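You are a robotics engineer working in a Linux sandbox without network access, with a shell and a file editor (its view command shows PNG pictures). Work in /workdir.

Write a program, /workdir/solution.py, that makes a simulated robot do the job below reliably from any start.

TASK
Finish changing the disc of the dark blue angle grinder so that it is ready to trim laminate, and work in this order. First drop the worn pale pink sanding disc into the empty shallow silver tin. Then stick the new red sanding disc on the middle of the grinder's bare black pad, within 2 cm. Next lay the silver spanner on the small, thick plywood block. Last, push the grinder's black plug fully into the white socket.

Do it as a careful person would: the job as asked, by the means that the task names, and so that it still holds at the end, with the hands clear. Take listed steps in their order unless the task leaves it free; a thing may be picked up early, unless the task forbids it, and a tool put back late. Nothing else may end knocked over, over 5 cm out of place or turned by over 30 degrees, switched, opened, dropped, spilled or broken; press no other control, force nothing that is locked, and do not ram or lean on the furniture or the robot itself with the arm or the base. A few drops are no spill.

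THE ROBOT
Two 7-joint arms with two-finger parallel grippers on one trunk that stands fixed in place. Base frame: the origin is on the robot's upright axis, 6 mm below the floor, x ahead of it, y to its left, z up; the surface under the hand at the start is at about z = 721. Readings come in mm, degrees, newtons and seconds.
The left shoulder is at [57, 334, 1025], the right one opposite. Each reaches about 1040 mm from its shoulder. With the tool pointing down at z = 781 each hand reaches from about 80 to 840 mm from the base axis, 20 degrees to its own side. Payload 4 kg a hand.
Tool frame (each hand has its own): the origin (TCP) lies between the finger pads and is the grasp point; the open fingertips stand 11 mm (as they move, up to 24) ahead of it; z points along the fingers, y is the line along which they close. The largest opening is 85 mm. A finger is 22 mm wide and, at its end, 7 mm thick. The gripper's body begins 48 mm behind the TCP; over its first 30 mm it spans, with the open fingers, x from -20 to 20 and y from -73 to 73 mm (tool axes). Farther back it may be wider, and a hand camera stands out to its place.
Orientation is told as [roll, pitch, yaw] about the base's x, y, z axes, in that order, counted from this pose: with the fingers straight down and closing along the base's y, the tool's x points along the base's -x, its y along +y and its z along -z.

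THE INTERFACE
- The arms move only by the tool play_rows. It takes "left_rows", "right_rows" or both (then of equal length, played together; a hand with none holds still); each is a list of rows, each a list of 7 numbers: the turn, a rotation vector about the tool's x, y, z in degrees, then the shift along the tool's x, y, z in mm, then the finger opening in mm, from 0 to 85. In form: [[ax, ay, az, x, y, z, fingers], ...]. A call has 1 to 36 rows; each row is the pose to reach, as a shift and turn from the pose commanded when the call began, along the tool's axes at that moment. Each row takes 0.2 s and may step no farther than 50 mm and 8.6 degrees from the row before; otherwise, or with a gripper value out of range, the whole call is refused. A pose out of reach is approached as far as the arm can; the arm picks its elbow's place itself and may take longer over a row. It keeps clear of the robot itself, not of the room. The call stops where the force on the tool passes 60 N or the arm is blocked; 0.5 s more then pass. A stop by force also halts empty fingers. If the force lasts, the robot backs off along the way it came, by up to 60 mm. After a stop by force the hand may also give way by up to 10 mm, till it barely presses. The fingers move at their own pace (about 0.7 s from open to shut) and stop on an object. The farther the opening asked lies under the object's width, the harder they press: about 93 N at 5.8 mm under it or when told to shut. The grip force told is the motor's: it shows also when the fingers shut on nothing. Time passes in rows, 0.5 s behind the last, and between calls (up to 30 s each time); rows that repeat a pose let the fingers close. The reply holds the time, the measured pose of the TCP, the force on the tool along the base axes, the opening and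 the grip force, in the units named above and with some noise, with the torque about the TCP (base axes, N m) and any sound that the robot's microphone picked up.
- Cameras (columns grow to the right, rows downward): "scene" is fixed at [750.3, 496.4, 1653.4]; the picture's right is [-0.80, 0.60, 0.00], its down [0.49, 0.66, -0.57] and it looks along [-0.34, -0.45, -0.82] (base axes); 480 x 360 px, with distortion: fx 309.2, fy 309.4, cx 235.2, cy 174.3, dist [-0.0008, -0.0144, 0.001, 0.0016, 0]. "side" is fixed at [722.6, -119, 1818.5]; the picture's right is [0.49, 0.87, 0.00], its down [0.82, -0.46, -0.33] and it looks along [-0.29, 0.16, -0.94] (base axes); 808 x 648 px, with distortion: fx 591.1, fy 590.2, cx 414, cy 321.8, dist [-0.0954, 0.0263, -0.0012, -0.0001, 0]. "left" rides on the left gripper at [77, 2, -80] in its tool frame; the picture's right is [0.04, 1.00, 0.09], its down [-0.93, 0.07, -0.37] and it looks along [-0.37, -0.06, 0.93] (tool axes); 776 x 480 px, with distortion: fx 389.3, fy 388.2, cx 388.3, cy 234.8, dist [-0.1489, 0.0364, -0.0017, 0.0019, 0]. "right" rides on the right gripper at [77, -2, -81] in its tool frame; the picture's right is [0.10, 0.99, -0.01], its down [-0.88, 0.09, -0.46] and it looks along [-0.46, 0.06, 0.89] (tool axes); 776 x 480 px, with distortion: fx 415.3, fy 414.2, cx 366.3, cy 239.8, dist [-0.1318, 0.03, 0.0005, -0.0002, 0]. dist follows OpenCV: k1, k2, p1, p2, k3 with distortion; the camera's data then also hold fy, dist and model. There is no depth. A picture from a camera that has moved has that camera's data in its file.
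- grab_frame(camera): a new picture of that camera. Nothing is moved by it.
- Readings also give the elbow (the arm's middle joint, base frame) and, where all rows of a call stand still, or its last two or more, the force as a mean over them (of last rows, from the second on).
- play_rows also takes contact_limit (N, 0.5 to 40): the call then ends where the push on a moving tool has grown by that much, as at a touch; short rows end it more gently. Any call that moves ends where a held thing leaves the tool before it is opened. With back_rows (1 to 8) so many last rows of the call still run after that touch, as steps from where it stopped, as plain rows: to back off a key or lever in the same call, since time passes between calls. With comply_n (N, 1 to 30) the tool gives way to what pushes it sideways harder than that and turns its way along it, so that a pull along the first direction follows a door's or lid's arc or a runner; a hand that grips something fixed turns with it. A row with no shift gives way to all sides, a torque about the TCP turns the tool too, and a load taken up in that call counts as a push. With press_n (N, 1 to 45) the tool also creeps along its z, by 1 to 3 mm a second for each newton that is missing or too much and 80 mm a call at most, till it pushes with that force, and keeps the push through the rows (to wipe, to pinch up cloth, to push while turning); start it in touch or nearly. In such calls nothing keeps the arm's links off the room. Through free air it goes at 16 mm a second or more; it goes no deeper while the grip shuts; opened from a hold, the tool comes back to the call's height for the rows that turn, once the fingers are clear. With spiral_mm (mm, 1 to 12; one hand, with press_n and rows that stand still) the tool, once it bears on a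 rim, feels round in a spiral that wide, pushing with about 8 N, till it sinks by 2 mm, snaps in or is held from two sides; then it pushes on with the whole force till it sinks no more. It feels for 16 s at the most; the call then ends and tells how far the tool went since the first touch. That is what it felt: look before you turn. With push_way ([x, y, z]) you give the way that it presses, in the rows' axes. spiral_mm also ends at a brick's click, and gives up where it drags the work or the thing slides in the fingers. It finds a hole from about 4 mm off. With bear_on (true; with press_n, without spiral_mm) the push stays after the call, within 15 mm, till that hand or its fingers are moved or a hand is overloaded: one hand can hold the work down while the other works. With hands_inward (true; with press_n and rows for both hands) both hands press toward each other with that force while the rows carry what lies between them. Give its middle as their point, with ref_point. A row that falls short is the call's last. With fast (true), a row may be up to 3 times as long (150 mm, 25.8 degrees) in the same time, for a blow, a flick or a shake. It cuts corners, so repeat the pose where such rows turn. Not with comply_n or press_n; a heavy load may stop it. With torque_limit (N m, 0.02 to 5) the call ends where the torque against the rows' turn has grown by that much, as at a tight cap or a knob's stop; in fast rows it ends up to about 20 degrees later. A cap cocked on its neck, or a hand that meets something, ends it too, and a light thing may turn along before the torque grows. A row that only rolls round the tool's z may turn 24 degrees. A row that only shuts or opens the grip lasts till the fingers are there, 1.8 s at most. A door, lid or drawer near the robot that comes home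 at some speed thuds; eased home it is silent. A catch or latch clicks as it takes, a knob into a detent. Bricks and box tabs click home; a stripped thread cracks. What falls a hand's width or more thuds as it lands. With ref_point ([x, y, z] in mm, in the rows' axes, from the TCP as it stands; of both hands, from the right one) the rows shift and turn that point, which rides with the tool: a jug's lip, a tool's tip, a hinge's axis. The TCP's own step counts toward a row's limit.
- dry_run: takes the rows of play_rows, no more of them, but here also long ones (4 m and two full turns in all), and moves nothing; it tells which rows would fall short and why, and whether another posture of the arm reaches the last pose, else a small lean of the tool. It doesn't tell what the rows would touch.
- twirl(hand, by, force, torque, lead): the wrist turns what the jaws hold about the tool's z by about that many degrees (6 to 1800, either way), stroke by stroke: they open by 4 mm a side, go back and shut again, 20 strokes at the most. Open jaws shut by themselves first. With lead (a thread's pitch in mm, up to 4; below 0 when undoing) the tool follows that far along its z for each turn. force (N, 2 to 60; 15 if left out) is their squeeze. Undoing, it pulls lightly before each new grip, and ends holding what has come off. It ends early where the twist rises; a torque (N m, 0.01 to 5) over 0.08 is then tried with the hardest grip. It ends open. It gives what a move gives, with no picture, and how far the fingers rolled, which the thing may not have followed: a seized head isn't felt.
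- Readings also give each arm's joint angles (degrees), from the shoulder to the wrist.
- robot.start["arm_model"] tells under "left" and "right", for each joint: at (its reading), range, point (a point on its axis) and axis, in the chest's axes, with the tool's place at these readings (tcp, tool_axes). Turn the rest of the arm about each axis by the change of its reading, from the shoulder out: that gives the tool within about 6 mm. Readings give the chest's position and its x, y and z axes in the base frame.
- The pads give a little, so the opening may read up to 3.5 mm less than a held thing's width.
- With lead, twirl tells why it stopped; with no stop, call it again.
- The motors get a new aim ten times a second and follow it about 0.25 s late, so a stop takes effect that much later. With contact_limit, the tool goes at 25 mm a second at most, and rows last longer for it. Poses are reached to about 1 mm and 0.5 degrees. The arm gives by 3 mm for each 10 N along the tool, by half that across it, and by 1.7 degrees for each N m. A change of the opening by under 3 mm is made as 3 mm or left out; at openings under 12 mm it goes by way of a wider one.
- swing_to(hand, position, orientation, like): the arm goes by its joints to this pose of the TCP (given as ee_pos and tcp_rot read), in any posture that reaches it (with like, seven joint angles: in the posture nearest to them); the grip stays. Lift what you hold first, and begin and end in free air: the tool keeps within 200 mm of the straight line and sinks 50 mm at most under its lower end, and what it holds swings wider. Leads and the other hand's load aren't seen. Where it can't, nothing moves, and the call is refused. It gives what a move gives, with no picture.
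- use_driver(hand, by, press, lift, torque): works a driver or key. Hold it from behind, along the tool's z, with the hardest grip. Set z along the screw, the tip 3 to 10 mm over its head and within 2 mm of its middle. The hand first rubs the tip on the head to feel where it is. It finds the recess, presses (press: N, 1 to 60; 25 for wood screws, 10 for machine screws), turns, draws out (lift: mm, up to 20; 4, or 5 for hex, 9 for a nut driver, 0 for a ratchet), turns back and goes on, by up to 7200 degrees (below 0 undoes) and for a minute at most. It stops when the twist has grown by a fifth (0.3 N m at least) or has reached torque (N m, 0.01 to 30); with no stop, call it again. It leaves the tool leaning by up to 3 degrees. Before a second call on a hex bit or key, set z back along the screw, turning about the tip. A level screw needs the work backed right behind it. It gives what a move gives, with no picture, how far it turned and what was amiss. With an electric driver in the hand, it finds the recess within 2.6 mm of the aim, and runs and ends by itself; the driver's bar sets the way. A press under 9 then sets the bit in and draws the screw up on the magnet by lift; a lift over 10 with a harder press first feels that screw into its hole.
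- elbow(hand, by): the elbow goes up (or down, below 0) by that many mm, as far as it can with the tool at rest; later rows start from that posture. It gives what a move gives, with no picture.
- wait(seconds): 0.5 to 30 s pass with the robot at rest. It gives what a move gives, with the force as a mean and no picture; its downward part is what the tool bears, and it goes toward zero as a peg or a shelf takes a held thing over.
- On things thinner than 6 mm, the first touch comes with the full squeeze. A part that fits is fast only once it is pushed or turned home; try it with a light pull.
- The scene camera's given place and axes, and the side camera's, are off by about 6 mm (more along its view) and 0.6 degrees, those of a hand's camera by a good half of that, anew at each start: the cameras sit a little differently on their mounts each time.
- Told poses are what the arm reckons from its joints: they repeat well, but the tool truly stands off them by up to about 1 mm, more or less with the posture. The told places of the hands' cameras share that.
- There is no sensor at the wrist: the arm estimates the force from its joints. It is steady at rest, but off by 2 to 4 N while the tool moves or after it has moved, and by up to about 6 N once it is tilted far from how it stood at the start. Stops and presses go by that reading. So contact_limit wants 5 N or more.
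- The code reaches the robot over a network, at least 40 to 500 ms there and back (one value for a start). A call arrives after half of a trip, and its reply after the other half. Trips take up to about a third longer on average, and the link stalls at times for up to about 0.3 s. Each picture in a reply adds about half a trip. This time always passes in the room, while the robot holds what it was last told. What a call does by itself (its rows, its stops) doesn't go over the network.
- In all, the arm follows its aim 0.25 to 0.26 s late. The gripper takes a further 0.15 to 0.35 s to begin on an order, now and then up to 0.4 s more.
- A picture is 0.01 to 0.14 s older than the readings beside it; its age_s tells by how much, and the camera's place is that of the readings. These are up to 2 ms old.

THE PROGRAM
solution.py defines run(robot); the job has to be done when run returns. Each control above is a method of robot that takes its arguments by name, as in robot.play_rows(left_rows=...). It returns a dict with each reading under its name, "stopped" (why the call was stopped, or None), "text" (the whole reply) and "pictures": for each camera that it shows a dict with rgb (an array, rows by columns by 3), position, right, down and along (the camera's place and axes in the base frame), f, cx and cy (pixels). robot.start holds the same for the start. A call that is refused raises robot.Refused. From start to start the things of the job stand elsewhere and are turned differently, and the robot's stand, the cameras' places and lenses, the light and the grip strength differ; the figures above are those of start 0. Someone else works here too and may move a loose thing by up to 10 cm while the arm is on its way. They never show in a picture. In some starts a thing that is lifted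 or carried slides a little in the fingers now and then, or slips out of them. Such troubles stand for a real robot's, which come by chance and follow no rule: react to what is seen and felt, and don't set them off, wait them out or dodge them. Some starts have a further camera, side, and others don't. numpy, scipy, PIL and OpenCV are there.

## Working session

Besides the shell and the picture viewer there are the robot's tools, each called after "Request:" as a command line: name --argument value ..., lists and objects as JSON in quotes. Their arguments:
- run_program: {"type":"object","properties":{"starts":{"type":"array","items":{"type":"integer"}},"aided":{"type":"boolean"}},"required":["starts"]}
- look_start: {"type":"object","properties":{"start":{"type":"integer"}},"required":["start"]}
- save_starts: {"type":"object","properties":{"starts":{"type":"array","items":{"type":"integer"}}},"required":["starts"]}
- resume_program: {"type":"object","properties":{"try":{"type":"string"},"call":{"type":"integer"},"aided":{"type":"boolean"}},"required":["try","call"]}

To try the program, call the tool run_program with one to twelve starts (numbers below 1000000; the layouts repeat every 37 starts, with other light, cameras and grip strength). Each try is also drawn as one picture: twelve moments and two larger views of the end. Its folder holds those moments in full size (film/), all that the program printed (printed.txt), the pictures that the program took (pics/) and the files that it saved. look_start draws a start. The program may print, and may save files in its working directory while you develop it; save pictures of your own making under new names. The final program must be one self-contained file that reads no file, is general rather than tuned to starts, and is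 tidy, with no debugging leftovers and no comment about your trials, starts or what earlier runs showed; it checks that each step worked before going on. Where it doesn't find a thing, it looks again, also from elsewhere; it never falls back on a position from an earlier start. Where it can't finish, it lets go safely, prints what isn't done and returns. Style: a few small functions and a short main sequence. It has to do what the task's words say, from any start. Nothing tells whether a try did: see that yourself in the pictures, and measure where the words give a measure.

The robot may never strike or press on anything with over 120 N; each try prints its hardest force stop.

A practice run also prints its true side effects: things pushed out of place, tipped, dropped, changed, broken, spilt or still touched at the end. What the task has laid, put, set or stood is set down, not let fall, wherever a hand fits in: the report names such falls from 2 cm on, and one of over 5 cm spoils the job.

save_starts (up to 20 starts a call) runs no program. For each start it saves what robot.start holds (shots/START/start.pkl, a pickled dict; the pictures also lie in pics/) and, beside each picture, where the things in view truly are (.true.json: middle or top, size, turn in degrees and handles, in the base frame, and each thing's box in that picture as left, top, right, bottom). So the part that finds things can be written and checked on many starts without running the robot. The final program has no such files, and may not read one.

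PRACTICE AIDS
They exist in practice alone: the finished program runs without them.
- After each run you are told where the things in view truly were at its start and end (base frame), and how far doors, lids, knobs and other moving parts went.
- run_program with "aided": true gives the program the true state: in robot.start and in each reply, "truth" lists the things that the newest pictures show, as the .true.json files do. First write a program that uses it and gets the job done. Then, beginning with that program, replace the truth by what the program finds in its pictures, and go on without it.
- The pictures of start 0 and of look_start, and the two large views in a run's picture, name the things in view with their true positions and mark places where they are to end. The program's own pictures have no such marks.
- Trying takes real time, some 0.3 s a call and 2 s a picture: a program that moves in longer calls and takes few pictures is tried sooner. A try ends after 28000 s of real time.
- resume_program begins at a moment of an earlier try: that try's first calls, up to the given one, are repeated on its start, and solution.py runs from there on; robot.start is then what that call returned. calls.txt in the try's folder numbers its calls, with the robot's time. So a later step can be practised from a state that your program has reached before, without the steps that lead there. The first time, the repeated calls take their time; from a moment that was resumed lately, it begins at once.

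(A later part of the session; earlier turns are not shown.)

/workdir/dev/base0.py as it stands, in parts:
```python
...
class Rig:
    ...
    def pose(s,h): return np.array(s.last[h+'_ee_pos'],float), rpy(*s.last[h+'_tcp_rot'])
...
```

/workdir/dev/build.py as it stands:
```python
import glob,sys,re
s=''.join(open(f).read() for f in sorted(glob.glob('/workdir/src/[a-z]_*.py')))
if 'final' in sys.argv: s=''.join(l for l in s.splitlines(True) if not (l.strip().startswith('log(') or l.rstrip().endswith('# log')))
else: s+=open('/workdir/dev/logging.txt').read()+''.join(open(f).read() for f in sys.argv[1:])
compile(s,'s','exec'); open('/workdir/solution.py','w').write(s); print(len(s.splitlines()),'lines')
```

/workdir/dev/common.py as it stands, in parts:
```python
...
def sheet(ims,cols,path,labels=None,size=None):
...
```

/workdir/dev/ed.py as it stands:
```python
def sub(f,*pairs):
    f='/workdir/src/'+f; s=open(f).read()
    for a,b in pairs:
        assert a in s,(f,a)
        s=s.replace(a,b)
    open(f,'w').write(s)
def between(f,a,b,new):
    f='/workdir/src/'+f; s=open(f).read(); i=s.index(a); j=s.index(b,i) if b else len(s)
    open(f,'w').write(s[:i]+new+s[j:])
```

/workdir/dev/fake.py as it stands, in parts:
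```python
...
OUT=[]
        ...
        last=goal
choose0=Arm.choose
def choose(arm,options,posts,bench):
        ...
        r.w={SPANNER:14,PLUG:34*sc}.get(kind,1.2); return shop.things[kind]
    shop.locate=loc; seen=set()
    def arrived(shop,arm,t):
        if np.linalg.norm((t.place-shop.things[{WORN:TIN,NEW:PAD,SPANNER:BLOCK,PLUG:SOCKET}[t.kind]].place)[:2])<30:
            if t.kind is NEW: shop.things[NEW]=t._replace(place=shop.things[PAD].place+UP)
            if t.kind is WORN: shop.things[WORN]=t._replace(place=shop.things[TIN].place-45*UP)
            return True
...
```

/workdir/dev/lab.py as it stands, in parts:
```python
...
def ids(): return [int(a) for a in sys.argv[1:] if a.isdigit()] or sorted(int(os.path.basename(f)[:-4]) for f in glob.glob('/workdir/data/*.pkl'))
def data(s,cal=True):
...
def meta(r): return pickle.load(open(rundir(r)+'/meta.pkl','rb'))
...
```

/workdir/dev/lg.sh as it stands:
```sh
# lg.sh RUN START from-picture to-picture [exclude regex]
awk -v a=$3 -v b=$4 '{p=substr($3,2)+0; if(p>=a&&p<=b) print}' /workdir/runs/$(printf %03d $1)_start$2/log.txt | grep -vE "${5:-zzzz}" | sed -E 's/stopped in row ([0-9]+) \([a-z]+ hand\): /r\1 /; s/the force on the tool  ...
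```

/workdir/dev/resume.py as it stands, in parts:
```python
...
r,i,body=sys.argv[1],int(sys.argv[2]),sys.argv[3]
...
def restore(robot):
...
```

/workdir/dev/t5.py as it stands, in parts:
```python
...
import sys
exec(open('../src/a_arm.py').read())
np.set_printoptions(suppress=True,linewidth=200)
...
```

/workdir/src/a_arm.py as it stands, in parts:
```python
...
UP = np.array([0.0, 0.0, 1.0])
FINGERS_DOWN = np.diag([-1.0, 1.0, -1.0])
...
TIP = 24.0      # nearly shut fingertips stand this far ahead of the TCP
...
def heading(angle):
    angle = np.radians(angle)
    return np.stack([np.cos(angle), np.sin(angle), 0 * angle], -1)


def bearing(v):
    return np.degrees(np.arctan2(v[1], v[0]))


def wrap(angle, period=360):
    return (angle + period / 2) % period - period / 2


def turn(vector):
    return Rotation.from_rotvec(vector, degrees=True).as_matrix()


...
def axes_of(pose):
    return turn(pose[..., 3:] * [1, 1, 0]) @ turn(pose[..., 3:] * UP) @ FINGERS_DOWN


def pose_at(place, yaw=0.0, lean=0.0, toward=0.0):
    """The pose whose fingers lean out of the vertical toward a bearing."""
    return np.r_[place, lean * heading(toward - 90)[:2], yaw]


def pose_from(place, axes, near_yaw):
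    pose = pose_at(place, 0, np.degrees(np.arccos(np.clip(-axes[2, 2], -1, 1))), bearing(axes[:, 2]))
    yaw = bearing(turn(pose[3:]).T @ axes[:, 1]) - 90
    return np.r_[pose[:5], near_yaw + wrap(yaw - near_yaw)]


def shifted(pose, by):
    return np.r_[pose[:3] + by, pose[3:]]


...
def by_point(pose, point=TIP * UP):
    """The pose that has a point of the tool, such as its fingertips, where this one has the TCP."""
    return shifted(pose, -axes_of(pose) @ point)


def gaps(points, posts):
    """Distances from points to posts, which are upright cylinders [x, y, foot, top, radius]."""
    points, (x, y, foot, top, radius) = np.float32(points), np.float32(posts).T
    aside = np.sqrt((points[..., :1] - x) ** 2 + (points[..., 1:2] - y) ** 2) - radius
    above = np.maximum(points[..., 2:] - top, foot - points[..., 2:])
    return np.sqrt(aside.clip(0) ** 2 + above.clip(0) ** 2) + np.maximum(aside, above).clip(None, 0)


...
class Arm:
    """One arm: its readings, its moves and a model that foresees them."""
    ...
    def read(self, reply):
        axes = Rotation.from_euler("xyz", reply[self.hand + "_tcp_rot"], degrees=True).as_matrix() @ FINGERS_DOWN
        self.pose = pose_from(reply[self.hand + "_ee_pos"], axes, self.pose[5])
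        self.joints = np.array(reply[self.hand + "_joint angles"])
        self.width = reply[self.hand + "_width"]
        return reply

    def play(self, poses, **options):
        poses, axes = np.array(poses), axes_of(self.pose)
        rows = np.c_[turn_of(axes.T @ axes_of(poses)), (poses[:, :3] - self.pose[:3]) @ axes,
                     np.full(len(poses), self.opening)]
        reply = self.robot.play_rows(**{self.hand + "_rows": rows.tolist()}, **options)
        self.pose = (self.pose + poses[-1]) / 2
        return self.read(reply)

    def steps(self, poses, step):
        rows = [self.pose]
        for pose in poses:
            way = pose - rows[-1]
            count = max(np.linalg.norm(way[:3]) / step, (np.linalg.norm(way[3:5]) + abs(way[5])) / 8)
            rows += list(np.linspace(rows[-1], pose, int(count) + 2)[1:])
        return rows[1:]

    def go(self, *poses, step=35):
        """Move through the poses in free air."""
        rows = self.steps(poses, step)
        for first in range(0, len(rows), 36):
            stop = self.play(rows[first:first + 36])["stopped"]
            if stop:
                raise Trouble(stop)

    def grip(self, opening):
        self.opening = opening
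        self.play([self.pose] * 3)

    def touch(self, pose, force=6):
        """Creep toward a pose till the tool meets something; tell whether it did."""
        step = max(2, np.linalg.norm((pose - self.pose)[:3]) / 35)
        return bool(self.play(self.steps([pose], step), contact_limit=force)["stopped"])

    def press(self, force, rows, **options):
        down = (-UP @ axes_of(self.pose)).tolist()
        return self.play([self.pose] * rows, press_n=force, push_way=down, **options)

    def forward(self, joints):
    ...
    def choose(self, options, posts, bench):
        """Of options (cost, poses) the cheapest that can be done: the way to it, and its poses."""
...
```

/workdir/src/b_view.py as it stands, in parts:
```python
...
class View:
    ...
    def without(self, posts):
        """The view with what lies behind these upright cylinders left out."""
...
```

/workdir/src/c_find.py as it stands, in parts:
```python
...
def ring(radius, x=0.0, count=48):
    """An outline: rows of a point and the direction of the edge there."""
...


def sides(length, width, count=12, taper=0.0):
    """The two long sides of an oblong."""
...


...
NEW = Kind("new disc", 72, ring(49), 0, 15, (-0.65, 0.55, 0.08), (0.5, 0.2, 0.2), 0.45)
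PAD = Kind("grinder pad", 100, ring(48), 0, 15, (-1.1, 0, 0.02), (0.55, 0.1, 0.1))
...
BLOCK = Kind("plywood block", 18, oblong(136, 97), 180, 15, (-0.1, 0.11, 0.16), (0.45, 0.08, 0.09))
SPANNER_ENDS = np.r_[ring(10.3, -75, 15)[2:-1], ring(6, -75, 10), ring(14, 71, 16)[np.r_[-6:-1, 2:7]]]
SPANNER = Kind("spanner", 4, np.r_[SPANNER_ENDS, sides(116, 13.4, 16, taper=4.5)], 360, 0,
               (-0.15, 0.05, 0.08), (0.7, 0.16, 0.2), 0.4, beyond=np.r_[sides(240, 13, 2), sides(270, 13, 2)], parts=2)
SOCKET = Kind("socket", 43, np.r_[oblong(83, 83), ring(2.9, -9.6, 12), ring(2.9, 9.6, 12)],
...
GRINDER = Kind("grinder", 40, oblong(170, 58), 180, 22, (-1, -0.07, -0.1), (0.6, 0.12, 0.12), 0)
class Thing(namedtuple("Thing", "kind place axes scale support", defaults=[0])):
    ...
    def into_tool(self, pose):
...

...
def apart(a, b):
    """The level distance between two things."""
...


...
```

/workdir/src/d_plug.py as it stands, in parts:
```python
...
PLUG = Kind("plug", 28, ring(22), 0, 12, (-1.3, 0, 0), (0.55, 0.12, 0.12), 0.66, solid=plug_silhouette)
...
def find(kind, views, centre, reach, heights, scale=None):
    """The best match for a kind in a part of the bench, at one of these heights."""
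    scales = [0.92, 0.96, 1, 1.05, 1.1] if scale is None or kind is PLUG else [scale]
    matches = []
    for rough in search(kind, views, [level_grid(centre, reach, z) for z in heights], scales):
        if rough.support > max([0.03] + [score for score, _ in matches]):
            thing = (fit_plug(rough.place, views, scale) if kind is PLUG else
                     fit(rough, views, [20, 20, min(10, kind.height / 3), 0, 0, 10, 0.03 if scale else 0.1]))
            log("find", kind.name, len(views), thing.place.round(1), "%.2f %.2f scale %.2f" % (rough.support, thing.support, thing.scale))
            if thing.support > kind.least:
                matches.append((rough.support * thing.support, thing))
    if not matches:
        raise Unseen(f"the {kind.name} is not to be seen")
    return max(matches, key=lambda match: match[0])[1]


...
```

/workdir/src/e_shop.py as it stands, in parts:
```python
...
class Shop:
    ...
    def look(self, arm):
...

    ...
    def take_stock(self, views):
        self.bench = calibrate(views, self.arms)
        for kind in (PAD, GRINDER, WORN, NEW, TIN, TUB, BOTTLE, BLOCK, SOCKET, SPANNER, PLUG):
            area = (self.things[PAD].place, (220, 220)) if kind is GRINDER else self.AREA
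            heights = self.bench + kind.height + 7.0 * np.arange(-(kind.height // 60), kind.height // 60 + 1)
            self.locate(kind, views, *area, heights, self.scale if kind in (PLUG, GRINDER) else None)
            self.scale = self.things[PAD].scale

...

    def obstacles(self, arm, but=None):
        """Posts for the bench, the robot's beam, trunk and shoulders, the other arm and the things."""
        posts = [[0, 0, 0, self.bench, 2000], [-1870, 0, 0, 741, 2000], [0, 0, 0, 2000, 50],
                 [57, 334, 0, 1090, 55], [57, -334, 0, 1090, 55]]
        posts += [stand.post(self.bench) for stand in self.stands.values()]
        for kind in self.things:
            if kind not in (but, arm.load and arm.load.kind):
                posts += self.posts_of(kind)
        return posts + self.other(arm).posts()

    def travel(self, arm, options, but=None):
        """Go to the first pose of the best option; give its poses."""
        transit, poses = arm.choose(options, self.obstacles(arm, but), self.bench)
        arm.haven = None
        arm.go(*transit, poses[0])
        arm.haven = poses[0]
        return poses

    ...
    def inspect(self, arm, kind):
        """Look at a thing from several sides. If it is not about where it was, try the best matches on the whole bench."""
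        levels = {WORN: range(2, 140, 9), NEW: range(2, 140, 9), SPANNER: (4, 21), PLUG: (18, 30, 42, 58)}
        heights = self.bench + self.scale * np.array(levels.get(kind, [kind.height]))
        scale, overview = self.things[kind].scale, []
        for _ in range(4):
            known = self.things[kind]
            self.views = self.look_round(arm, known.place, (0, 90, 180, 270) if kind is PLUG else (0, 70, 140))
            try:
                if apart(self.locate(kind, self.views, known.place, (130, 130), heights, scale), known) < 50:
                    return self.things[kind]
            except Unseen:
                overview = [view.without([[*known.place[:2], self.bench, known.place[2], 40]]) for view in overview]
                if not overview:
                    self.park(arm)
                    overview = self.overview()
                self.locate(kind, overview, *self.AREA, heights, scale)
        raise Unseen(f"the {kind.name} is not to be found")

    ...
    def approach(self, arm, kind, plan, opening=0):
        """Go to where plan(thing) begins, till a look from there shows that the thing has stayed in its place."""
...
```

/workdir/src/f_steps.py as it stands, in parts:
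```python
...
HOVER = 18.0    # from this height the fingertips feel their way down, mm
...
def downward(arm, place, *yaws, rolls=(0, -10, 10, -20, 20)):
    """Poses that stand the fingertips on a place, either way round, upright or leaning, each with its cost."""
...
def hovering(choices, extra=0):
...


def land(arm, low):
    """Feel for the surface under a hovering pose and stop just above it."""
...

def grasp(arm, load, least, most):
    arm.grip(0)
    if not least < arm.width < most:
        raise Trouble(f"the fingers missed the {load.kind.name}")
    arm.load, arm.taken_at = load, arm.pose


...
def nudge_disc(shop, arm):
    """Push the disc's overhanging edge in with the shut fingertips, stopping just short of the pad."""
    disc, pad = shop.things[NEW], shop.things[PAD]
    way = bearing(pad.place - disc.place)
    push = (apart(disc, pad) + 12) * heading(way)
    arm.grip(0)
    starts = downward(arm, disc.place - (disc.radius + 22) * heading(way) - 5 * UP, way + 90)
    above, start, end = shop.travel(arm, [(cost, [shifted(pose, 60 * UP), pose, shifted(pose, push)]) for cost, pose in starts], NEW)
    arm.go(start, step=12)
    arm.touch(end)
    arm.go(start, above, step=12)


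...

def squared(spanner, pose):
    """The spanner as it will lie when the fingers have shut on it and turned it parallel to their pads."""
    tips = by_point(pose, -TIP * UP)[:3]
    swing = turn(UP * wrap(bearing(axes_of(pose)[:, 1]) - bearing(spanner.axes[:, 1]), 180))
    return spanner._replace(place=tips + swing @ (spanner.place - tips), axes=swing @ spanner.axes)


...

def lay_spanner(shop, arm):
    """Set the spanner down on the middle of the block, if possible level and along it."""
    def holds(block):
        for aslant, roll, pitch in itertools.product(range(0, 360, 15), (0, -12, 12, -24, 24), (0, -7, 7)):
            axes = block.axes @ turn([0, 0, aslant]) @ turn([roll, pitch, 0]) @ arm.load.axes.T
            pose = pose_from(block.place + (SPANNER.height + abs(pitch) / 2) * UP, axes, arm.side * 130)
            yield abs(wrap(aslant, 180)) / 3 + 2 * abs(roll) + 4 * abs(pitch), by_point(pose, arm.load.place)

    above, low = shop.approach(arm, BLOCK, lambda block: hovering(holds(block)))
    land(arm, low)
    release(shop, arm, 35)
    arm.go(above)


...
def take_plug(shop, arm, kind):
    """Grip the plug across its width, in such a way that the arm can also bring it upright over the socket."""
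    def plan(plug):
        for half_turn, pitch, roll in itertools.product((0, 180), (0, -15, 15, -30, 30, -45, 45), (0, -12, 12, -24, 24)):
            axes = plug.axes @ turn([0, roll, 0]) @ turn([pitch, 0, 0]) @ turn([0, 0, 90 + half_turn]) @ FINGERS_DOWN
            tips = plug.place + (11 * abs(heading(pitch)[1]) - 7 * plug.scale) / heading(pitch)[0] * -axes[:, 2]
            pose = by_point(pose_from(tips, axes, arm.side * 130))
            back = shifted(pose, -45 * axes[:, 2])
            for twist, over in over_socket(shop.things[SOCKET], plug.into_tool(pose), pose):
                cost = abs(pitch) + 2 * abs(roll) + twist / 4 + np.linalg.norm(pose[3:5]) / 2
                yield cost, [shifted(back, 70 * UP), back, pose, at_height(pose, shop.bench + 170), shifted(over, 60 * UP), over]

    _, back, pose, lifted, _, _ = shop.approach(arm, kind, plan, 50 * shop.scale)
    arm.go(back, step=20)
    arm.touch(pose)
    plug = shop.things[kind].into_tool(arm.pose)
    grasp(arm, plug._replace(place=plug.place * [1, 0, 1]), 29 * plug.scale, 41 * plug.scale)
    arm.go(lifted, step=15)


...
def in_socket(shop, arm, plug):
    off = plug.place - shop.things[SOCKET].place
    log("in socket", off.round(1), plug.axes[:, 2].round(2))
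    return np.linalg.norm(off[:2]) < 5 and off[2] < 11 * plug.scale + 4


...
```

```bash
cd /workdir/dev; cat > /tmp/body.txt <<'E'

def run(robot):
    shop=restore(robot); arm=shop.left; arm.opening=22
    def show(r,t): print(t,arm.pose.round(1),arm.width,r['left_ft_force'],(r['stopped'] or '')[:70])
    arm.opening=17; show(arm.play([shifted(arm.pose,-3*UP)]*3),'down')
    arm.opening=0; show(arm.play([arm.pose]*3),0)
    if arm.width<5:
        arm.opening=40; arm.go(shifted(arm.pose,12*UP)); p=arm.pose.copy(); p[5]=35.3; arm.go(p); arm.touch(shifted(p,-20*UP)); arm.grip(22); arm.touch(shifted(arm.pose,-10*UP))
        for o in (15,0):
            arm.opening=o; show(arm.play([arm.pose]*3),o)
    shop.look(arm)
    show(arm.play(arm.steps([shifted(arm.pose,60*UP)],15)),'up')
    shop.look(arm)
E
python3 resume.py 23_40 45 /tmp/body.txt; sh lg.sh 23 42 39 51 "choose.*cost [0-9]{1,2} "| head -40
```

```text
1211 lines
 303 c121 p39 stayed spanner [-3.5 -0.9] 0.41
 315 c123 p39  left [787.4 163.7 796.6 -1.8 -11.8 171.4] w 48.3 F [-1.1, 2.2, 2.1] r14 touch
 315 c123 p39 land True 3.5
 320 c126 p39  left [787.1 164.2 799.2 -1.8 -11.8 171.4] w 22.5 F [-1.8, 2.1, 2.4] r5 touch
 323 c128 p39 grasp [787 163.9 801.5 -1.9 -11.9 171.5] w 12.4
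 334 c131 p39 truth spanner [790.0, 162.0, 778.0] -> [398.0, 347.0, 881.0] yaw 104.0 tilt 1
 334 c131 p39 load [410.9 292.9 883 ] w 12.4
 334 c131 p40 stayed plywood block [ 0.5 -1 ] 0.52
 345 c133 p40  left [410.2 297.4 819.4 -11.6 -2.8 103.1] w 12.4 F [-0.2, -0.2, 1.5] r10 touch
 345 c133 p40 land True -3.5
 356 c139 p40 truth spanner [398.0, 347.0, 881.0] -> [398.0, 346.0, 794.0] yaw 103.0 tilt 3
 365 c143 p43 find spanner 3 [398.6 345.8 795.3] 0.19 0.58 scale 1.00
 365 c143 p43 find spanner 3 [352.4 258.2 777.8] 0.13 0.19 scale 1.01
 365 c143 p43 find spanner 3 [460.8 284.4 796.2] 0.13 0.12 scale 1.01
 377 c149 p46 find spanner 3 [399.2 341.9 795.6] 0.18 0.48 scale 1.00
 377 c149 p46 find spanner 3 [466.8 317.5 777.9] 0.14 0.16 scale 1.01
 377 c149 p46 find spanner 3 [344.7 303.4 778.5] 0.13 0.22 scale 1.02
 377 c149 p46 stayed plywood block [ 0.4 -0.9] 0.85
 377 c149 p46 on block [51.1 -0.6 5.7]
 383 c152 p47 stayed spanner [0.8 0.8] 0.4
 398 c159 p50 find spanner 3 [398.6 346.7 795.1] 0.23 0.63 scale 0.98
 406 c162 p51 stayed spanner [-0.4 -0.5] 0.61
 418 c164 p51  left [399.4 346.5 812.4 -0.1 0.1 103.2] w 48.3 F [-1.0, 1.1, -0.4] r14 touch
 418 c164 p51 land True 2.7
 423 c167 p51  left [399.8 346.5 815.3 -0 -0.4 103.2] w 22.5 F [-0.3, 1.3, 2.4] r3 touch
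 426 c169 p51 grasp [399.3 346.9 816.7 -0 -0.4 103.1] w 13.2
 430 c172 p51 truth spanner [398.0, 346.0, 794.0] -> [409.0, 294.0, 882.0] yaw 104.0 tilt 2
 430 c172 p51 truth plywood block [410.0, 291.0, 783.0] -> [419.0, 293.0, 783.0] yaw -77.0 tilt 0
 430 c172 p51 load [409.6 292.2 883.6] w 13.2
```

Request:
resume_program --try "023_start40" --call 150

```text
start 40: the program ran to its end; ended at 340 s after 12 calls; force stops 0; side effects: none; picture: runs/025_start40/film.png
truly, at the start (base frame, mm): used sanding disc middle [591.0, -128.0, 923.0], turned 93.0 degrees; shallow tin middle [796.0, -109.0, 825.0], turned -94.0 degrees; new coarse disc middle [570.0, 77.0, 878.0], turned 93.0 degrees; grinder pad face top [747.0, 400.0, 904.0], turned 93.0 degrees; spanner middle [819.0, 72.0, 802.0], turned -96.0 degrees; plywood block middle [508.0, 190.0, 807.0], turned -176.0 degrees; grinder plug middle [524.0, -239.0, 821.0], turned 36.0 degrees; socket middle [459.0, -459.0, 832.0], turned 93.0 degrees; glue spreader middle [695.0, 175.0, 1098.0], turned 164.0 degrees; wood stain tin middle [614.0, -121.0, 860.0], turned 93.0 degrees; cut-off glue bottle middle [695.0, 175.0, 948.0], turned 139.0 degrees; grinder cord middle [455.0, 258.0, 806.0]; small wax polish tin middle [570.0, 77.0, 838.0], turned 93.0 degrees; claw hammer middle [643.0, -449.0, 814.0], turned 100.0 degrees; grinder switch middle [646.0, 358.0, 830.0], slid to 0.0 (shut 0.0, open 12.0); angle grinder middle [620.0, 393.0, 836.0], turned 3.0 degrees
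truly, at the end (base frame, mm): 
truly, parts that move: grinder switch slides from 0 (shut) to 12 (open) mm: 0 at the start, 0 to 0 on the way, 0 at the end
down [808.7  77.9 825.5  21.2 -30.1  48.6] 17.2 [-2.0, -0.9, 3.4] 
0 [808.3  76.4 823.9  21.1 -30.3  48.6] 0.0 [-1.6, -1.6, 2.6] stopped in row 2 (left hand): the held thing left the tool; the comman
15 [808.1  77.7 829.9  21.  -30.   35.4] 14.7 [-1.3, -1.7, 1.5] 
0 [808.1  77.4 829.7  21.  -30.   35.4] 0.0 [-1.6, -0.8, 1.9] 
up [808.3  77.4 888.9  20.9 -29.9  35.4] 0.0 [0.2, 0.1, 0.8]
```

```bash
cd /workdir/dev; ls ../runs/025_start40/pics ../runs/025_start40/film; python3 - <<'E'
from common import *
fs=sorted(glob.glob('/workdir/runs/025_start40/pics/*left.png'))[-2:]+sorted(glob.glob('/workdir/runs/025_start40/film/*'))[0:4:3]
sheet([cv2.imread(f)[:,:,::-1] for f in fs],2,'/tmp/a.png',None,(776,480))
E
```

```text
../runs/025_start40/film:
00_323s.png
01_323s.png
02_323s.png
03_323s.png
04_323s.png
05_323s.png
06_340s.png
07_340s.png
08_340s.png
09_340s.png
10_340s.png
11_340s.png

../runs/025_start40/pics:
192_left.json
192_left.png
194_left.json
194_left.png
```

View /tmp/a.png

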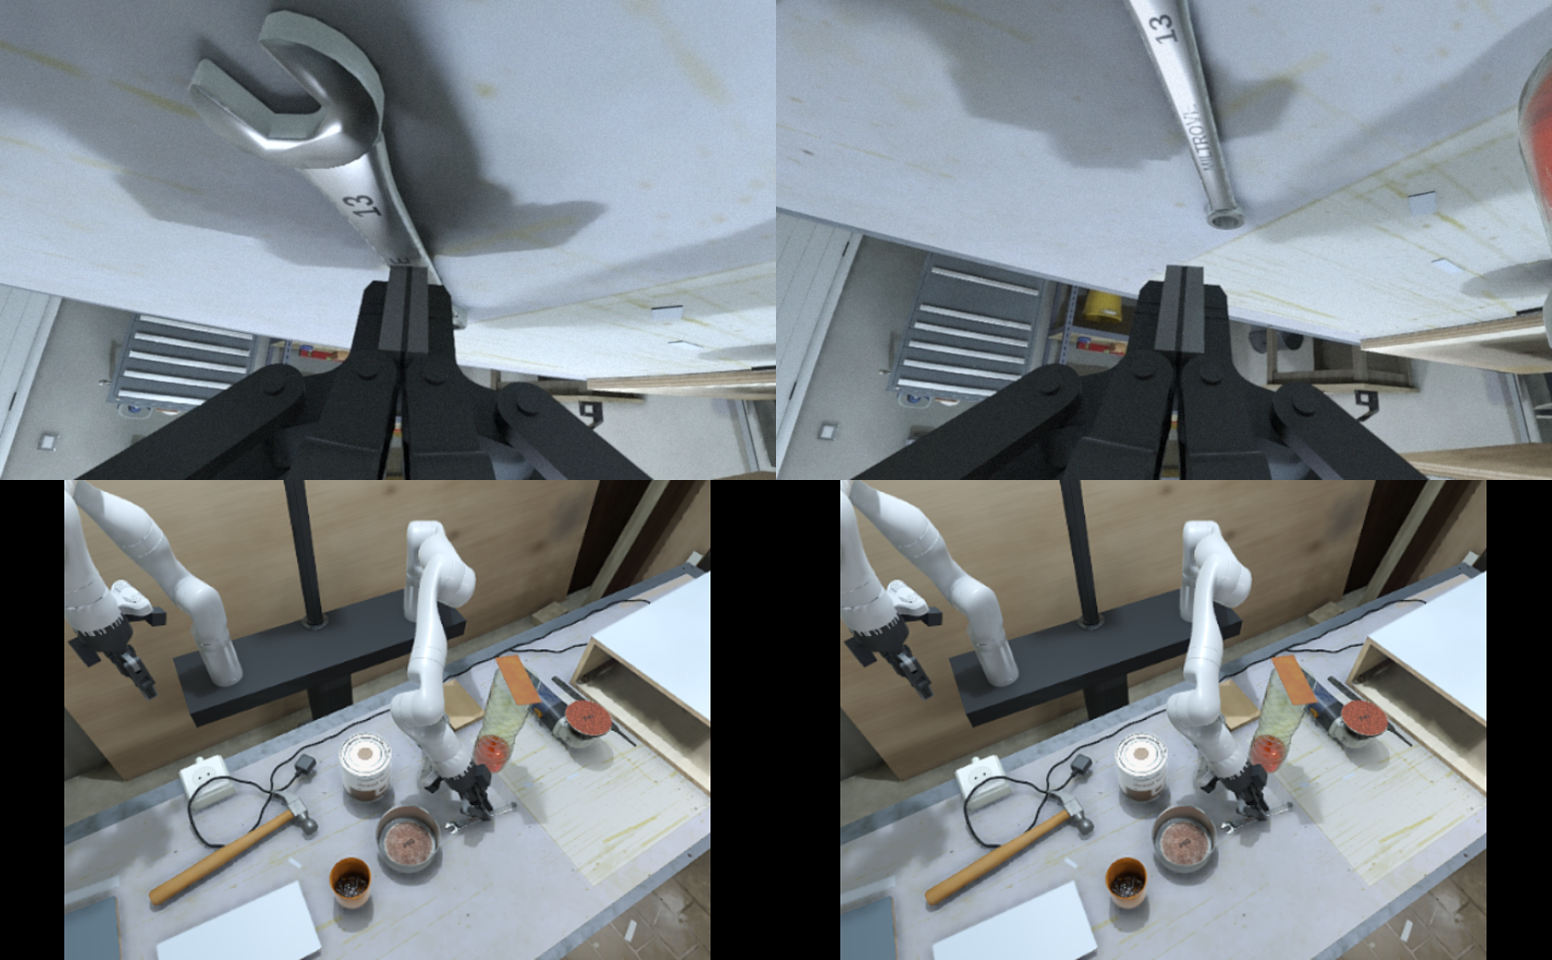

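```bash
cd /workdir/dev; cat > /tmp/body.txt <<'E'

def run(robot):
    shop=restore(robot); arm=shop.left; arm.opening=48
    def show(r,t): print(t,arm.pose.round(1),arm.width,r['left_ft_force'],(r['stopped'] or '')[:70])
    for pitch,yaw in ((36,50),(48,50),(28,50)):
        shop.look(arm); t=_TRUTH['spanner']; print(t['centre'],t['yaw'])
        p=by_point(pose_at(np.r_[t['centre'][:2],798],yaw,pitch,yaw),[-11,0,TIP])
        arm.go(shifted(p,60*UP),shifted(p,15*UP),step=10); arm.touch(shifted(p,-15*UP)); arm.go(shifted(arm.pose,1.5*UP)); arm.grip(22); arm.touch(shifted(arm.pose,-10*UP)); print('dz',arm.pose[2]-p[2])
        arm.opening=0; show(arm.play([arm.pose]*3),0); q=arm.pose
        show(arm.play(arm.steps([shifted(q,50*UP)],15)+[shifted(q,50*UP)]*10),'up')
        shop.look(arm); t=_TRUTH['spanner']; print(t['centre'],t['yaw'],t['tilt'])
        arm.touch(q); arm.grip(48); arm.go(shifted(q,70*UP))
E
python3 resume.py 23_40 45 /tmp/body.txt
```

```text
1210 lines
```

Request:
resume_program --try "023_start40" --call 144 --aided true

```text
start 40: the program crashed; ended at 310 s after 1 calls; force stops 0; side effects: none; picture: runs/026_start40/film.png
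truly, at the start (base frame, mm): used sanding disc middle [591.0, -128.0, 923.0], turned 93.0 degrees; shallow tin middle [796.0, -109.0, 825.0], turned -94.0 degrees; new coarse disc middle [570.0, 77.0, 878.0], turned 93.0 degrees; grinder pad face top [747.0, 400.0, 904.0], turned 93.0 degrees; spanner middle [819.0, 72.0, 802.0], turned -96.0 degrees; plywood block middle [508.0, 190.0, 807.0], turned -176.0 degrees; grinder plug middle [524.0, -239.0, 821.0], turned 36.0 degrees; socket middle [459.0, -459.0, 832.0], turned 93.0 degrees; glue spreader middle [695.0, 175.0, 1098.0], turned 164.0 degrees; wood stain tin middle [614.0, -121.0, 860.0], turned 93.0 degrees; cut-off glue bottle middle [695.0, 175.0, 948.0], turned 139.0 degrees; grinder cord middle [455.0, 258.0, 806.0]; small wax polish tin middle [570.0, 77.0, 838.0], turned 93.0 degrees; claw hammer middle [643.0, -449.0, 814.0], turned 100.0 degrees; grinder switch middle [646.0, 358.0, 830.0], slid to 0.0 (shut 0.0, open 12.0); angle grinder middle [620.0, 393.0, 836.0], turned 3.0 degrees
truly, at the end (base frame, mm): 
truly, parts that move: grinder switch slides from 0 (shut) to 12 (open) mm: 0 at the start, 0 to 0 on the way, 0 at the end; grinder pad turns from 0 (shut) to 360 (open) degrees: 0 at the start, -0.4 to 0 on the way, -0.4 at the end
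Traceback (most recent call last):
  File "solution.py", line 1204, in run
    shop.look(arm); t=_TRUTH['spanner']; print(t['centre'],t['yaw'])
                      ~~~~~~^^^^^^^^^^^
KeyError: 'spanner'
```

```bash
cd /workdir/dev; cat > /tmp/body.txt <<'E'

def run(robot):
    shop=restore(robot); arm=shop.left; arm.opening=48
    def show(r,t): print(t,arm.pose.round(1),arm.width,r['left_ft_force'],(r['stopped'] or '')[:70])
    for pitch,yaw in ((36,50),(48,50),(28,50)):
        p=by_point(pose_at([819,72,798],yaw,pitch,yaw),[11,0,TIP])
        arm.go(shifted(p,60*UP),shifted(p,15*UP),step=10); arm.touch(shifted(p,-15*UP)); arm.go(shifted(arm.pose,1.5*UP)); arm.grip(22); arm.touch(shifted(arm.pose,-10*UP)); print('dz',arm.pose[2]-p[2])
        arm.opening=0; show(arm.play([arm.pose]*3),0); q=arm.pose
        shop.look(arm)
        show(arm.play(arm.steps([shifted(q,50*UP)],15)+[shifted(q,50*UP)]*10),'up')
        shop.look(arm)
        arm.touch(q); arm.grip(48); arm.go(shifted(q,70*UP))
E
python3 resume.py 23_40 45 /tmp/body.txt
```

```text
1210 lines
```

Request:
resume_program --try "023_start40" --call 144

```text
start 40: the program ran to its end; ended at 381 s after 36 calls; force stops 0; side effects: none; picture: runs/027_start40/film.png
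truly, at the start (base frame, mm): used sanding disc middle [591.0, -128.0, 923.0], turned 93.0 degrees; shallow tin middle [796.0, -109.0, 825.0], turned -94.0 degrees; new coarse disc middle [570.0, 77.0, 878.0], turned 93.0 degrees; grinder pad face top [747.0, 400.0, 904.0], turned 93.0 degrees; spanner middle [819.0, 72.0, 802.0], turned -96.0 degrees; plywood block middle [508.0, 190.0, 807.0], turned -176.0 degrees; grinder plug middle [524.0, -239.0, 821.0], turned 36.0 degrees; socket middle [459.0, -459.0, 832.0], turned 93.0 degrees; glue spreader middle [695.0, 175.0, 1098.0], turned 164.0 degrees; wood stain tin middle [614.0, -121.0, 860.0], turned 93.0 degrees; cut-off glue bottle middle [695.0, 175.0, 948.0], turned 139.0 degrees; grinder cord middle [455.0, 258.0, 806.0]; small wax polish tin middle [570.0, 77.0, 838.0], turned 93.0 degrees; claw hammer middle [643.0, -449.0, 814.0], turned 100.0 degrees; grinder switch middle [646.0, 358.0, 830.0], slid to 0.0 (shut 0.0, open 12.0); angle grinder middle [620.0, 393.0, 836.0], turned 3.0 degrees
truly, at the end (base frame, mm): 
truly, parts that move: grinder switch slides from 0 (shut) to 12 (open) mm: 0 at the start, 0 to 0 on the way, 0 at the end
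dz 36.11795435978411
0 [810.6  73.4 860.1  25.3 -26.   49.4] 0.0 [-0.8, 0.2, -0.2] 
up [808.1  73.9 903.4  25.1 -26.5  49.3] 0.0 [-0.5, -0.9, 0.1] 
dz 13.466272367136071
0 [808.8  69.3 835.9  32.1 -29.8  49.6] 0.0 [-1.8, -0.8, 0.3] 
up [807.3  69.9 885.4  32.2 -30.2  49.5] 0.0 [-0.3, -0.4, -0.2] 
dz 26.94507058074089
0 [807.3  72.  852.   28.9 -27.6  49.2] 0.0 [-1.9, -0.2, -0.3] 
up [806.2  73.  900.9  28.8 -28.1  49.1] 0.0 [-0.5, -1.7, -0.3]
```

```bash
cd /workdir/dev; grep -A3 -B1 "stayed spanner" ../runs/023_start60/log.txt | cut -c1-150; cat > /tmp/body.txt <<'E'

def run(robot):
    shop=restore(robot); arm=shop.left; arm.opening=48
    def show(r,t): print(t,round(arm.pose[2]-p[2],1),arm.width,(r['stopped'] or '')[29:60],end=' | ')
    for pitch,roll in ((24,0),(12,8),(0,16),(36,0),(24,8),(48,0),(36,8)):
        O=[]
        for h,sp,sr in itertools.product((0,180),(1,-1),(1,-1)):
            axes = turn(UP * (48 + h)) @ turn([sr*roll, 0, 0]) @ turn([0, sp*pitch, 0]) @ FINGERS_DOWN
            tips = np.array([681,116,699.5]) + np.abs(axes[2]) @ [11, 30, 0] * UP
            O.append((0,by_point(pose_from(tips, axes, 130))))
        above,low=shop.travel(arm,hovering(O)); print(pitch,roll,end=': ')
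        land(arm,low); arm.grip(22); arm.touch(shifted(arm.pose,-10*UP)); p=arm.pose
        arm.opening=0; show(arm.play([arm.pose]*3),0); q=arm.pose
        show(arm.play(arm.steps([shifted(q,50*UP)],15)+[shifted(q,50*UP)]*10),'up'); print()
        shop.look(arm)
        arm.touch(q); arm.grip(48); arm.go(above)
E

```

```text
  292 c122 p38 choose left [681. 116. 813.   0.  -0.  48.] cost 2 gap 18 (0) play 42
  296 c124 p39 stayed spanner [1.2 0.4] 0.48
  307 c126 p39    . left [680.9 115.9 721.5   0.   -0.   48.4] w 48.0 F [-3.0, -1.1, 0.0]  stopped in row 14 (left hand): the force on the tool change
  307 c126 p39 land True 1.8
  311 c129 p39    . left [680.7 116.3 724.1   0.   -0.   48.4] w 22.4 F [-3.1, -0.9, -1.4]  stopped in row 4 (left hand): the force on the tool change
```

```bash
cd /workdir/dev; python3 resume.py 23_60 38 /tmp/body.txt
```

```text
1214 lines
```

Request:
resume_program --try "023_start60" --call 123

```text
start 60: the program ran to its end; ended at 526 s after 84 calls; force stops 0; side effects: none; picture: runs/028_start60/film.png
truly, at the start (base frame, mm): used sanding disc middle [502.0, -49.0, 810.0], turned 95.0 degrees; shallow tin middle [674.0, -65.0, 724.0], turned 63.0 degrees; new coarse disc middle [478.0, 130.0, 763.0], turned 95.0 degrees; grinder pad face top [626.0, 418.0, 794.0], turned 95.0 degrees; spanner middle [681.0, 116.0, 704.0], turned 48.0 degrees; plywood block middle [444.0, 236.0, 709.0], turned -178.0 degrees; grinder plug middle [397.0, -231.0, 720.0], turned 100.0 degrees; socket middle [392.0, -342.0, 729.0], turned 95.0 degrees; glue spreader middle [622.0, 286.0, 968.0], turned 78.0 degrees; cut-off glue bottle middle [622.0, 286.0, 834.0], turned 53.0 degrees; small wax polish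 tin middle [478.0, 131.0, 731.0], turned 95.0 degrees; wood stain tin middle [520.0, -43.0, 755.0], turned 95.0 degrees; claw hammer middle [552.0, -330.0, 713.0], turned 102.0 degrees; grinder pad middle [626.0, 418.0, 788.0], turned to 0.0 degrees (shut 0.0, open 360.0); grinder switch middle [538.0, 379.0, 728.0], slid to 0.0 (shut 0.0, open 10.0); laminate chip middle [631.0, -222.0, 701.0], turned 148.0 degrees
truly, at the end (base frame, mm): used sanding disc middle [669.0, -69.0, 705.0], turned 90.0 degrees; shallow tin middle [674.0, -65.0, 724.0], turned 63.0 degrees; new coarse disc middle [631.0, 416.0, 794.0], turned 46.0 degrees; grinder pad face top [626.0, 418.0, 794.0], turned 95.0 degrees; spanner middle [682.0, 117.0, 704.0], turned 47.0 degrees; plywood block middle [444.0, 236.0, 709.0], turned -178.0 degrees; grinder plug middle [397.0, -231.0, 720.0], turned 100.0 degrees; socket middle [392.0, -342.0, 729.0], turned 95.0 degrees; cut-off glue bottle middle [622.0, 286.0, 834.0], turned 53.0 degrees; laminate chip middle [681.0, 277.0, 701.0], turned -167.0 degrees; small wax polish tin middle [478.0, 130.0, 731.0], turned 95.0 degrees; wood stain tin middle [520.0, -43.0, 755.0], turned 95.0 degrees; glue spreader middle [622.0, 286.0, 968.0], turned 78.0 degrees; laminate chip middle [689.0, 358.0, 701.0], turned 62.0 degrees; amber screw tub middle [709.0, -181.0, 737.0], turned 95.0 degrees; grinder pad middle [626.0, 418.0, 788.0], turned to -0.1 degrees (shut 0.0, open 360.0)
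truly, parts that move: grinder pad turns from 0 (shut) to 360 (open) degrees: 0 at the start, -0.3 to 0 on the way, -0.1 at the end; grinder switch slides from 0 (shut) to 10 (open) mm: 0 at the start, 0 to 0 on the way, 0 at the end
24 0: 0 0.3 12.8  | up 49.9 12.8  | 
12 8: 0 -0.4 12.8  | up 49.9 12.8  | 
0 16: 0 0.9 0.0  | up 50.3 0.0  | 
36 0: 0 0.1 12.8  | up 49.8 12.8  | 
24 8: 0 -0.1 12.8  | up 49.6 12.8  | 
48 0: 0 0.2 12.8  | up 50.0 12.8  | 
36 8: 0 0.0 12.8  | up 49.7 12.8  |
```

```bash
cd /workdir/dev; python3 - <<'E'
from ed import *
sub('a_arm.py',('''    def press(self, force, rows, **options):
        down = (-UP @ axes_of(self.pose)).tolist()
        return self.play([self.pose] * rows, press_n=force, push_way=down, **options)
''','''    def press(self, force, rows, slide=0, **options):
        """Bear down with a force, at rest or sliding."""
        down = (-UP @ axes_of(self.pose)).tolist()
        return self.play(np.linspace(self.pose, shifted(self.pose, slide), rows), press_n=force, push_way=down, **options)
'''))
between('f_steps.py','def squared(','def lay_spanner(','''def astride(arm, spanner, shift):
    return downward(arm, spanner.place + shift - SPANNER.height * UP, bearing(spanner.axes[:, 0]), rolls=(0, -7, 7))


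def drag_spanner(shop, arm):
    """Slide the spanner under the shut fingertips to a place where the hand can take it."""
    spanner, posts = shop.things[SPANNER], shop.obstacles(arm)
    outline, holds = spanner.outline()[0] + 10 * UP, []
    for far, way in itertools.product((60, 110), heading(np.arange(90, 271, 20))):
        if gaps(np.linspace(outline + 20 * way, outline + far * way, 5), posts).min() > 3:
            holds += hovering(astride(arm, spanner, far * way))
    _, (_, hold) = arm.choose(holds, posts, shop.bench)
    shift = (by_point(hold, -TIP * UP)[:3] - spanner.place) * [1, 1, 0]
    above, low, _ = reach_over(shop, arm, spanner.place + HOVER * UP, shift, 0, 45, 90, 135)
    land(arm, low)
    arm.press(10, 5)
    arm.press(10, 25, shift)
    arm.go(shifted(above, shift))
    shop.inspect(arm, SPANNER)


def take_spanner(shop, arm, kind):
    """Feel for the bench with the fingers astride the shank, then shut them."""
    def plan(spanner):
        for along in (0, -30, 30):
            yield from hovering(astride(arm, spanner, along * spanner.axes[:, 0]), abs(along))

    try:
        above, low = shop.approach(arm, kind, plan, 48)
    except NoWay:
        drag_spanner(shop, arm)
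        above, low = shop.approach(arm, kind, plan, 48)
    land(arm, low)
    arm.grip(22)
    arm.touch(shifted(arm.pose, -10 * UP))
    grasp(arm, centred(shop.things[kind], arm), 6, 20)
    arm.go(above, step=15)


''')
sub('f_steps.py',('''def grasp(arm''','''def reach_over(shop, arm, place, shift, *yaws, but=()):
    """Bring the shut fingertips above a place from which they are to move on by shift; give the three poses."""
    arm.grip(0)
    return shop.travel(arm, [(cost, [shifted(pose, 60 * UP), pose, shifted(pose, shift)])
                             for cost, pose in downward(arm, place, *yaws)], *but)


def centred(thing, arm):
    """A thing in the tool's frame, once the fingers have shut on it."""
    load = thing.into_tool(arm.pose)
    return load._replace(place=load.place * [1, 0, 1])


def grasp(arm'''),
('''    push = (apart(disc, pad) + 12) * heading(way)
    arm.grip(0)
    starts = downward(arm, disc.place - (disc.radius + 22) * heading(way) - 5 * UP, way + 90)
    above, start, end = shop.travel(arm, [(cost, [shifted(pose, 60 * UP), pose, shifted(pose, push)]) for cost, pose in starts], NEW)
''','''    above, start, end = reach_over(shop, arm, disc.place - (disc.radius + 22) * heading(way) - 5 * UP,
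                                   (apart(disc, pad) + 12) * heading(way), way + 90, but=(NEW, PAD))
'''),
('''    plug = shop.things[kind].into_tool(arm.pose)
    grasp(arm, plug._replace(place=plug.place * [1, 0, 1]), 29 * plug.scale, 41 * plug.scale)
''','''    plug = shop.things[kind]
    grasp(arm, centred(plug, arm), 29 * plug.scale, 41 * plug.scale)
'''),
('off[2] < 11 * plug.scale + 4','off[2] < 11 * plug.scale + 8'))
sub('e_shop.py',('def obstacles(self, arm, but=None):','def obstacles(self, arm, *but):'),
('if kind not in (but, arm.load and arm.load.kind):','if kind not in (*but, arm.load and arm.load.kind):'),
('def travel(self, arm, options, but=None):','def travel(self, arm, options, *but):'),
('self.obstacles(arm, but), self.bench)','self.obstacles(arm, *but), self.bench)'),
('self.scale if kind in (PLUG, GRINDER) else None','self.scale if kind in (PLUG, SPANNER, GRINDER) else None'),
('scale, overview = self.things[kind].scale, []','scale, overview = self.scale if kind is SPANNER else self.things[kind].scale, []'))
sub('d_plug.py',('''    scales = [0.92, 0.96, 1, 1.05, 1.1] if scale is None or kind is PLUG else [scale]
''','''    scales = np.multiply(scale, [0.95, 1, 1.05] if kind in (PLUG, SPANNER) else [1]) if scale else [0.92, 0.96, 1, 1.05, 1.1]
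'''))
E
python3 - <<'E'
from lab import *
R=[]
for s in range(37):
    d,T=load(s)
    if os.path.exists(f'/workdir/data/{s}.pkl'): T={**pickle.load(open(f'/workdir/data/{s}.pkl','rb'))[11]['truth'],**T}
    R.append(T['spanner']['size'][0]/170.3/(T['grinder pad face']['size'][0]/96))
print(np.sort(R))
for s in (40,42,48,59,60,67): p=meta(f'23_{s}')[20]; print(s,'%.2f'%p['things']['grinder pad'][2],p['truth']['grinder pad face']['size'],p['truth']['spanner']['size'][0]/170.3)
E
```

```text
[0.87 0.87 0.88 0.88 0.88 0.88 0.88 0.88 0.88 0.89 0.89 0.89 0.89 0.89 0.89 0.89 0.89 0.9  0.9  0.91 0.91 0.91 0.91 0.91 0.92 0.92 0.93 0.94 0.94 0.94 0.95 0.95 0.96 0.97 0.97 0.97 0.98]
40 1.10 [110.0, 110.0] 1.0569583088667058
42 1.08 [108.0, 108.0] 0.9864944216089253
48 0.98 [98.0, 98.0] 0.9923664122137404
59 1.11 [112.0, 112.0] 1.098062243100411
60 0.96 [97.0, 97.0] 0.9747504403992953
67 1.09 [110.0, 110.0] 1.0275983558426305
```

```bash
cd /workdir/dev; python3 - <<'E'
from ed import *
sub('c_find.py',('np.r_[ring(10.3, -75, 15)[2:-1], ring(6, -75, 10), ring(14, 71, 16)','np.r_[ring(9.9, -72, 15)[2:-1], ring(5.8, -72, 10), ring(13.4, 68, 16)'),('sides(116, 13.4, 16, taper=4.5)','sides(111, 12.9, 16, taper=4.3)'),('np.r_[sides(240, 13, 2), sides(270, 13, 2)]','np.r_[sides(230, 12.5, 2), sides(260, 12.5, 2)]'))
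s=open('fake.py').read()
s=s.replace("    shop.locate=loc; seen=set()","""    shop.locate=loc; seen=set()
    def press(arm,f,n,slide=0,**k):
        if np.any(slide): shop.things[SPANNER]=shop.things[SPANNER]._replace(place=shop.things[SPANNER].place+slide); OUT.append(('drag',('T',str(slide.round()))))
        return press0(arm,f,n,slide,**k)
    Arm.press=press""").replace("choose0=Arm.choose","choose0=Arm.choose; press0=Arm.press")
open('fake.py','w').write(s)
E
export OMP_NUM_THREADS=1 OPENBLAS_NUM_THREADS=1
cat > t_sp.py <<'E'
from lab import *
out=[]
for s in ids():
    sv,V,T,z=data(s); t=T['spanner']; sc=T['grinder pad face']['size'][0]/100
    vs=[v.without(posts(T,z)) for v in sv]
    try: f=find(SPANNER,vs,np.array(t['centre']),(130,130),[z+4],sc); d=(f.place-t['centre'])@f.axes; out.append('%d:%.0f,%.0f,%.0f°,%.2f'%(s,d[0],d[1],wrap(bearing(f.axes[:,0])-t['yaw'],180),f.support))
    except Trouble: out.append(f'{s}:X')
print(' '.join(out))
E
(python3 t_sp.py > /tmp/g1 2>&1 & python3 fake.py 3 30 -v | grep -vE "look_at|park|disc" | cut -c1-200 > /tmp/g2; wait); cat /tmp/g1 /tmp/g2
```

```text
0:-0,-2,-1°,0.65 2:0,-0,-1°,0.74 3:1,5,-4°,0.60 5:-1,1,-1°,0.77 9:1,-1,0°,0.73 11:1,1,-2°,0.67 14:-1,-1,1°,0.68 16:0,0,0°,0.75 22:-5,-0,1°,0.69 23:-1,0,0°,0.70 25:-4,1,-2°,0.73 30:1,0,-0°,0.76 33:-1,-1,-0°,0.64 34:1,2,0°,0.74 36:-0,0,-0°,0.76
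   bring TROUBLE spanner the left arm has no free way there
   take_spanner choose right [815.  53. 916.  47. -10. -93.] cost 114 gap 20 (0) play 5
   lay_spanner choose right [ 491.  202.  934.  -34.  -44. -224.] cost 313 gap -2 (6) play 5
   take_plug choose right [ 523. -242.  965.    1.    1. -233.] cost 15 gap 24 (5) play 41
   push_plug choose right [ 459. -459.  939.   -0.    0. -177.] cost 56 gap 32 (20) play 41
   push_plug TROUBLE no snap
3 rows 1219 calls 113 33s look max 93 | take_di 103 g3 (6) p18|bring !spanner|take_sp 114 g20 (0) p5|lay_spa 313 g-2 (6) p5|push_pl !no snap
   take_spanner choose left [739. -78. 902.  28. -40. 224.] cost 160 gap 9 (6) play 1
   lay_spanner choose left [540. 141. 919. -46. -14. 116.] cost 82 gap 6 (6) play 21
   take_plug choose right [ 478. -369.  935.   18.  -24. -143.] cost 42 gap 17 (0) play 19
   push_plug choose right [ 363. -545.  927.    1.   15. -185.] cost 42 gap 33 (21) play 35
   push_plug TROUBLE no snap
30 rows 1101 calls 105 18s look max 74 | take_di 79 g3 (5) p14|take_di 70 g3 (6) p23|take_sp 160 g9 (6) p1|lay_spa 82 g6 (6) p21|push_pl !no snap
```

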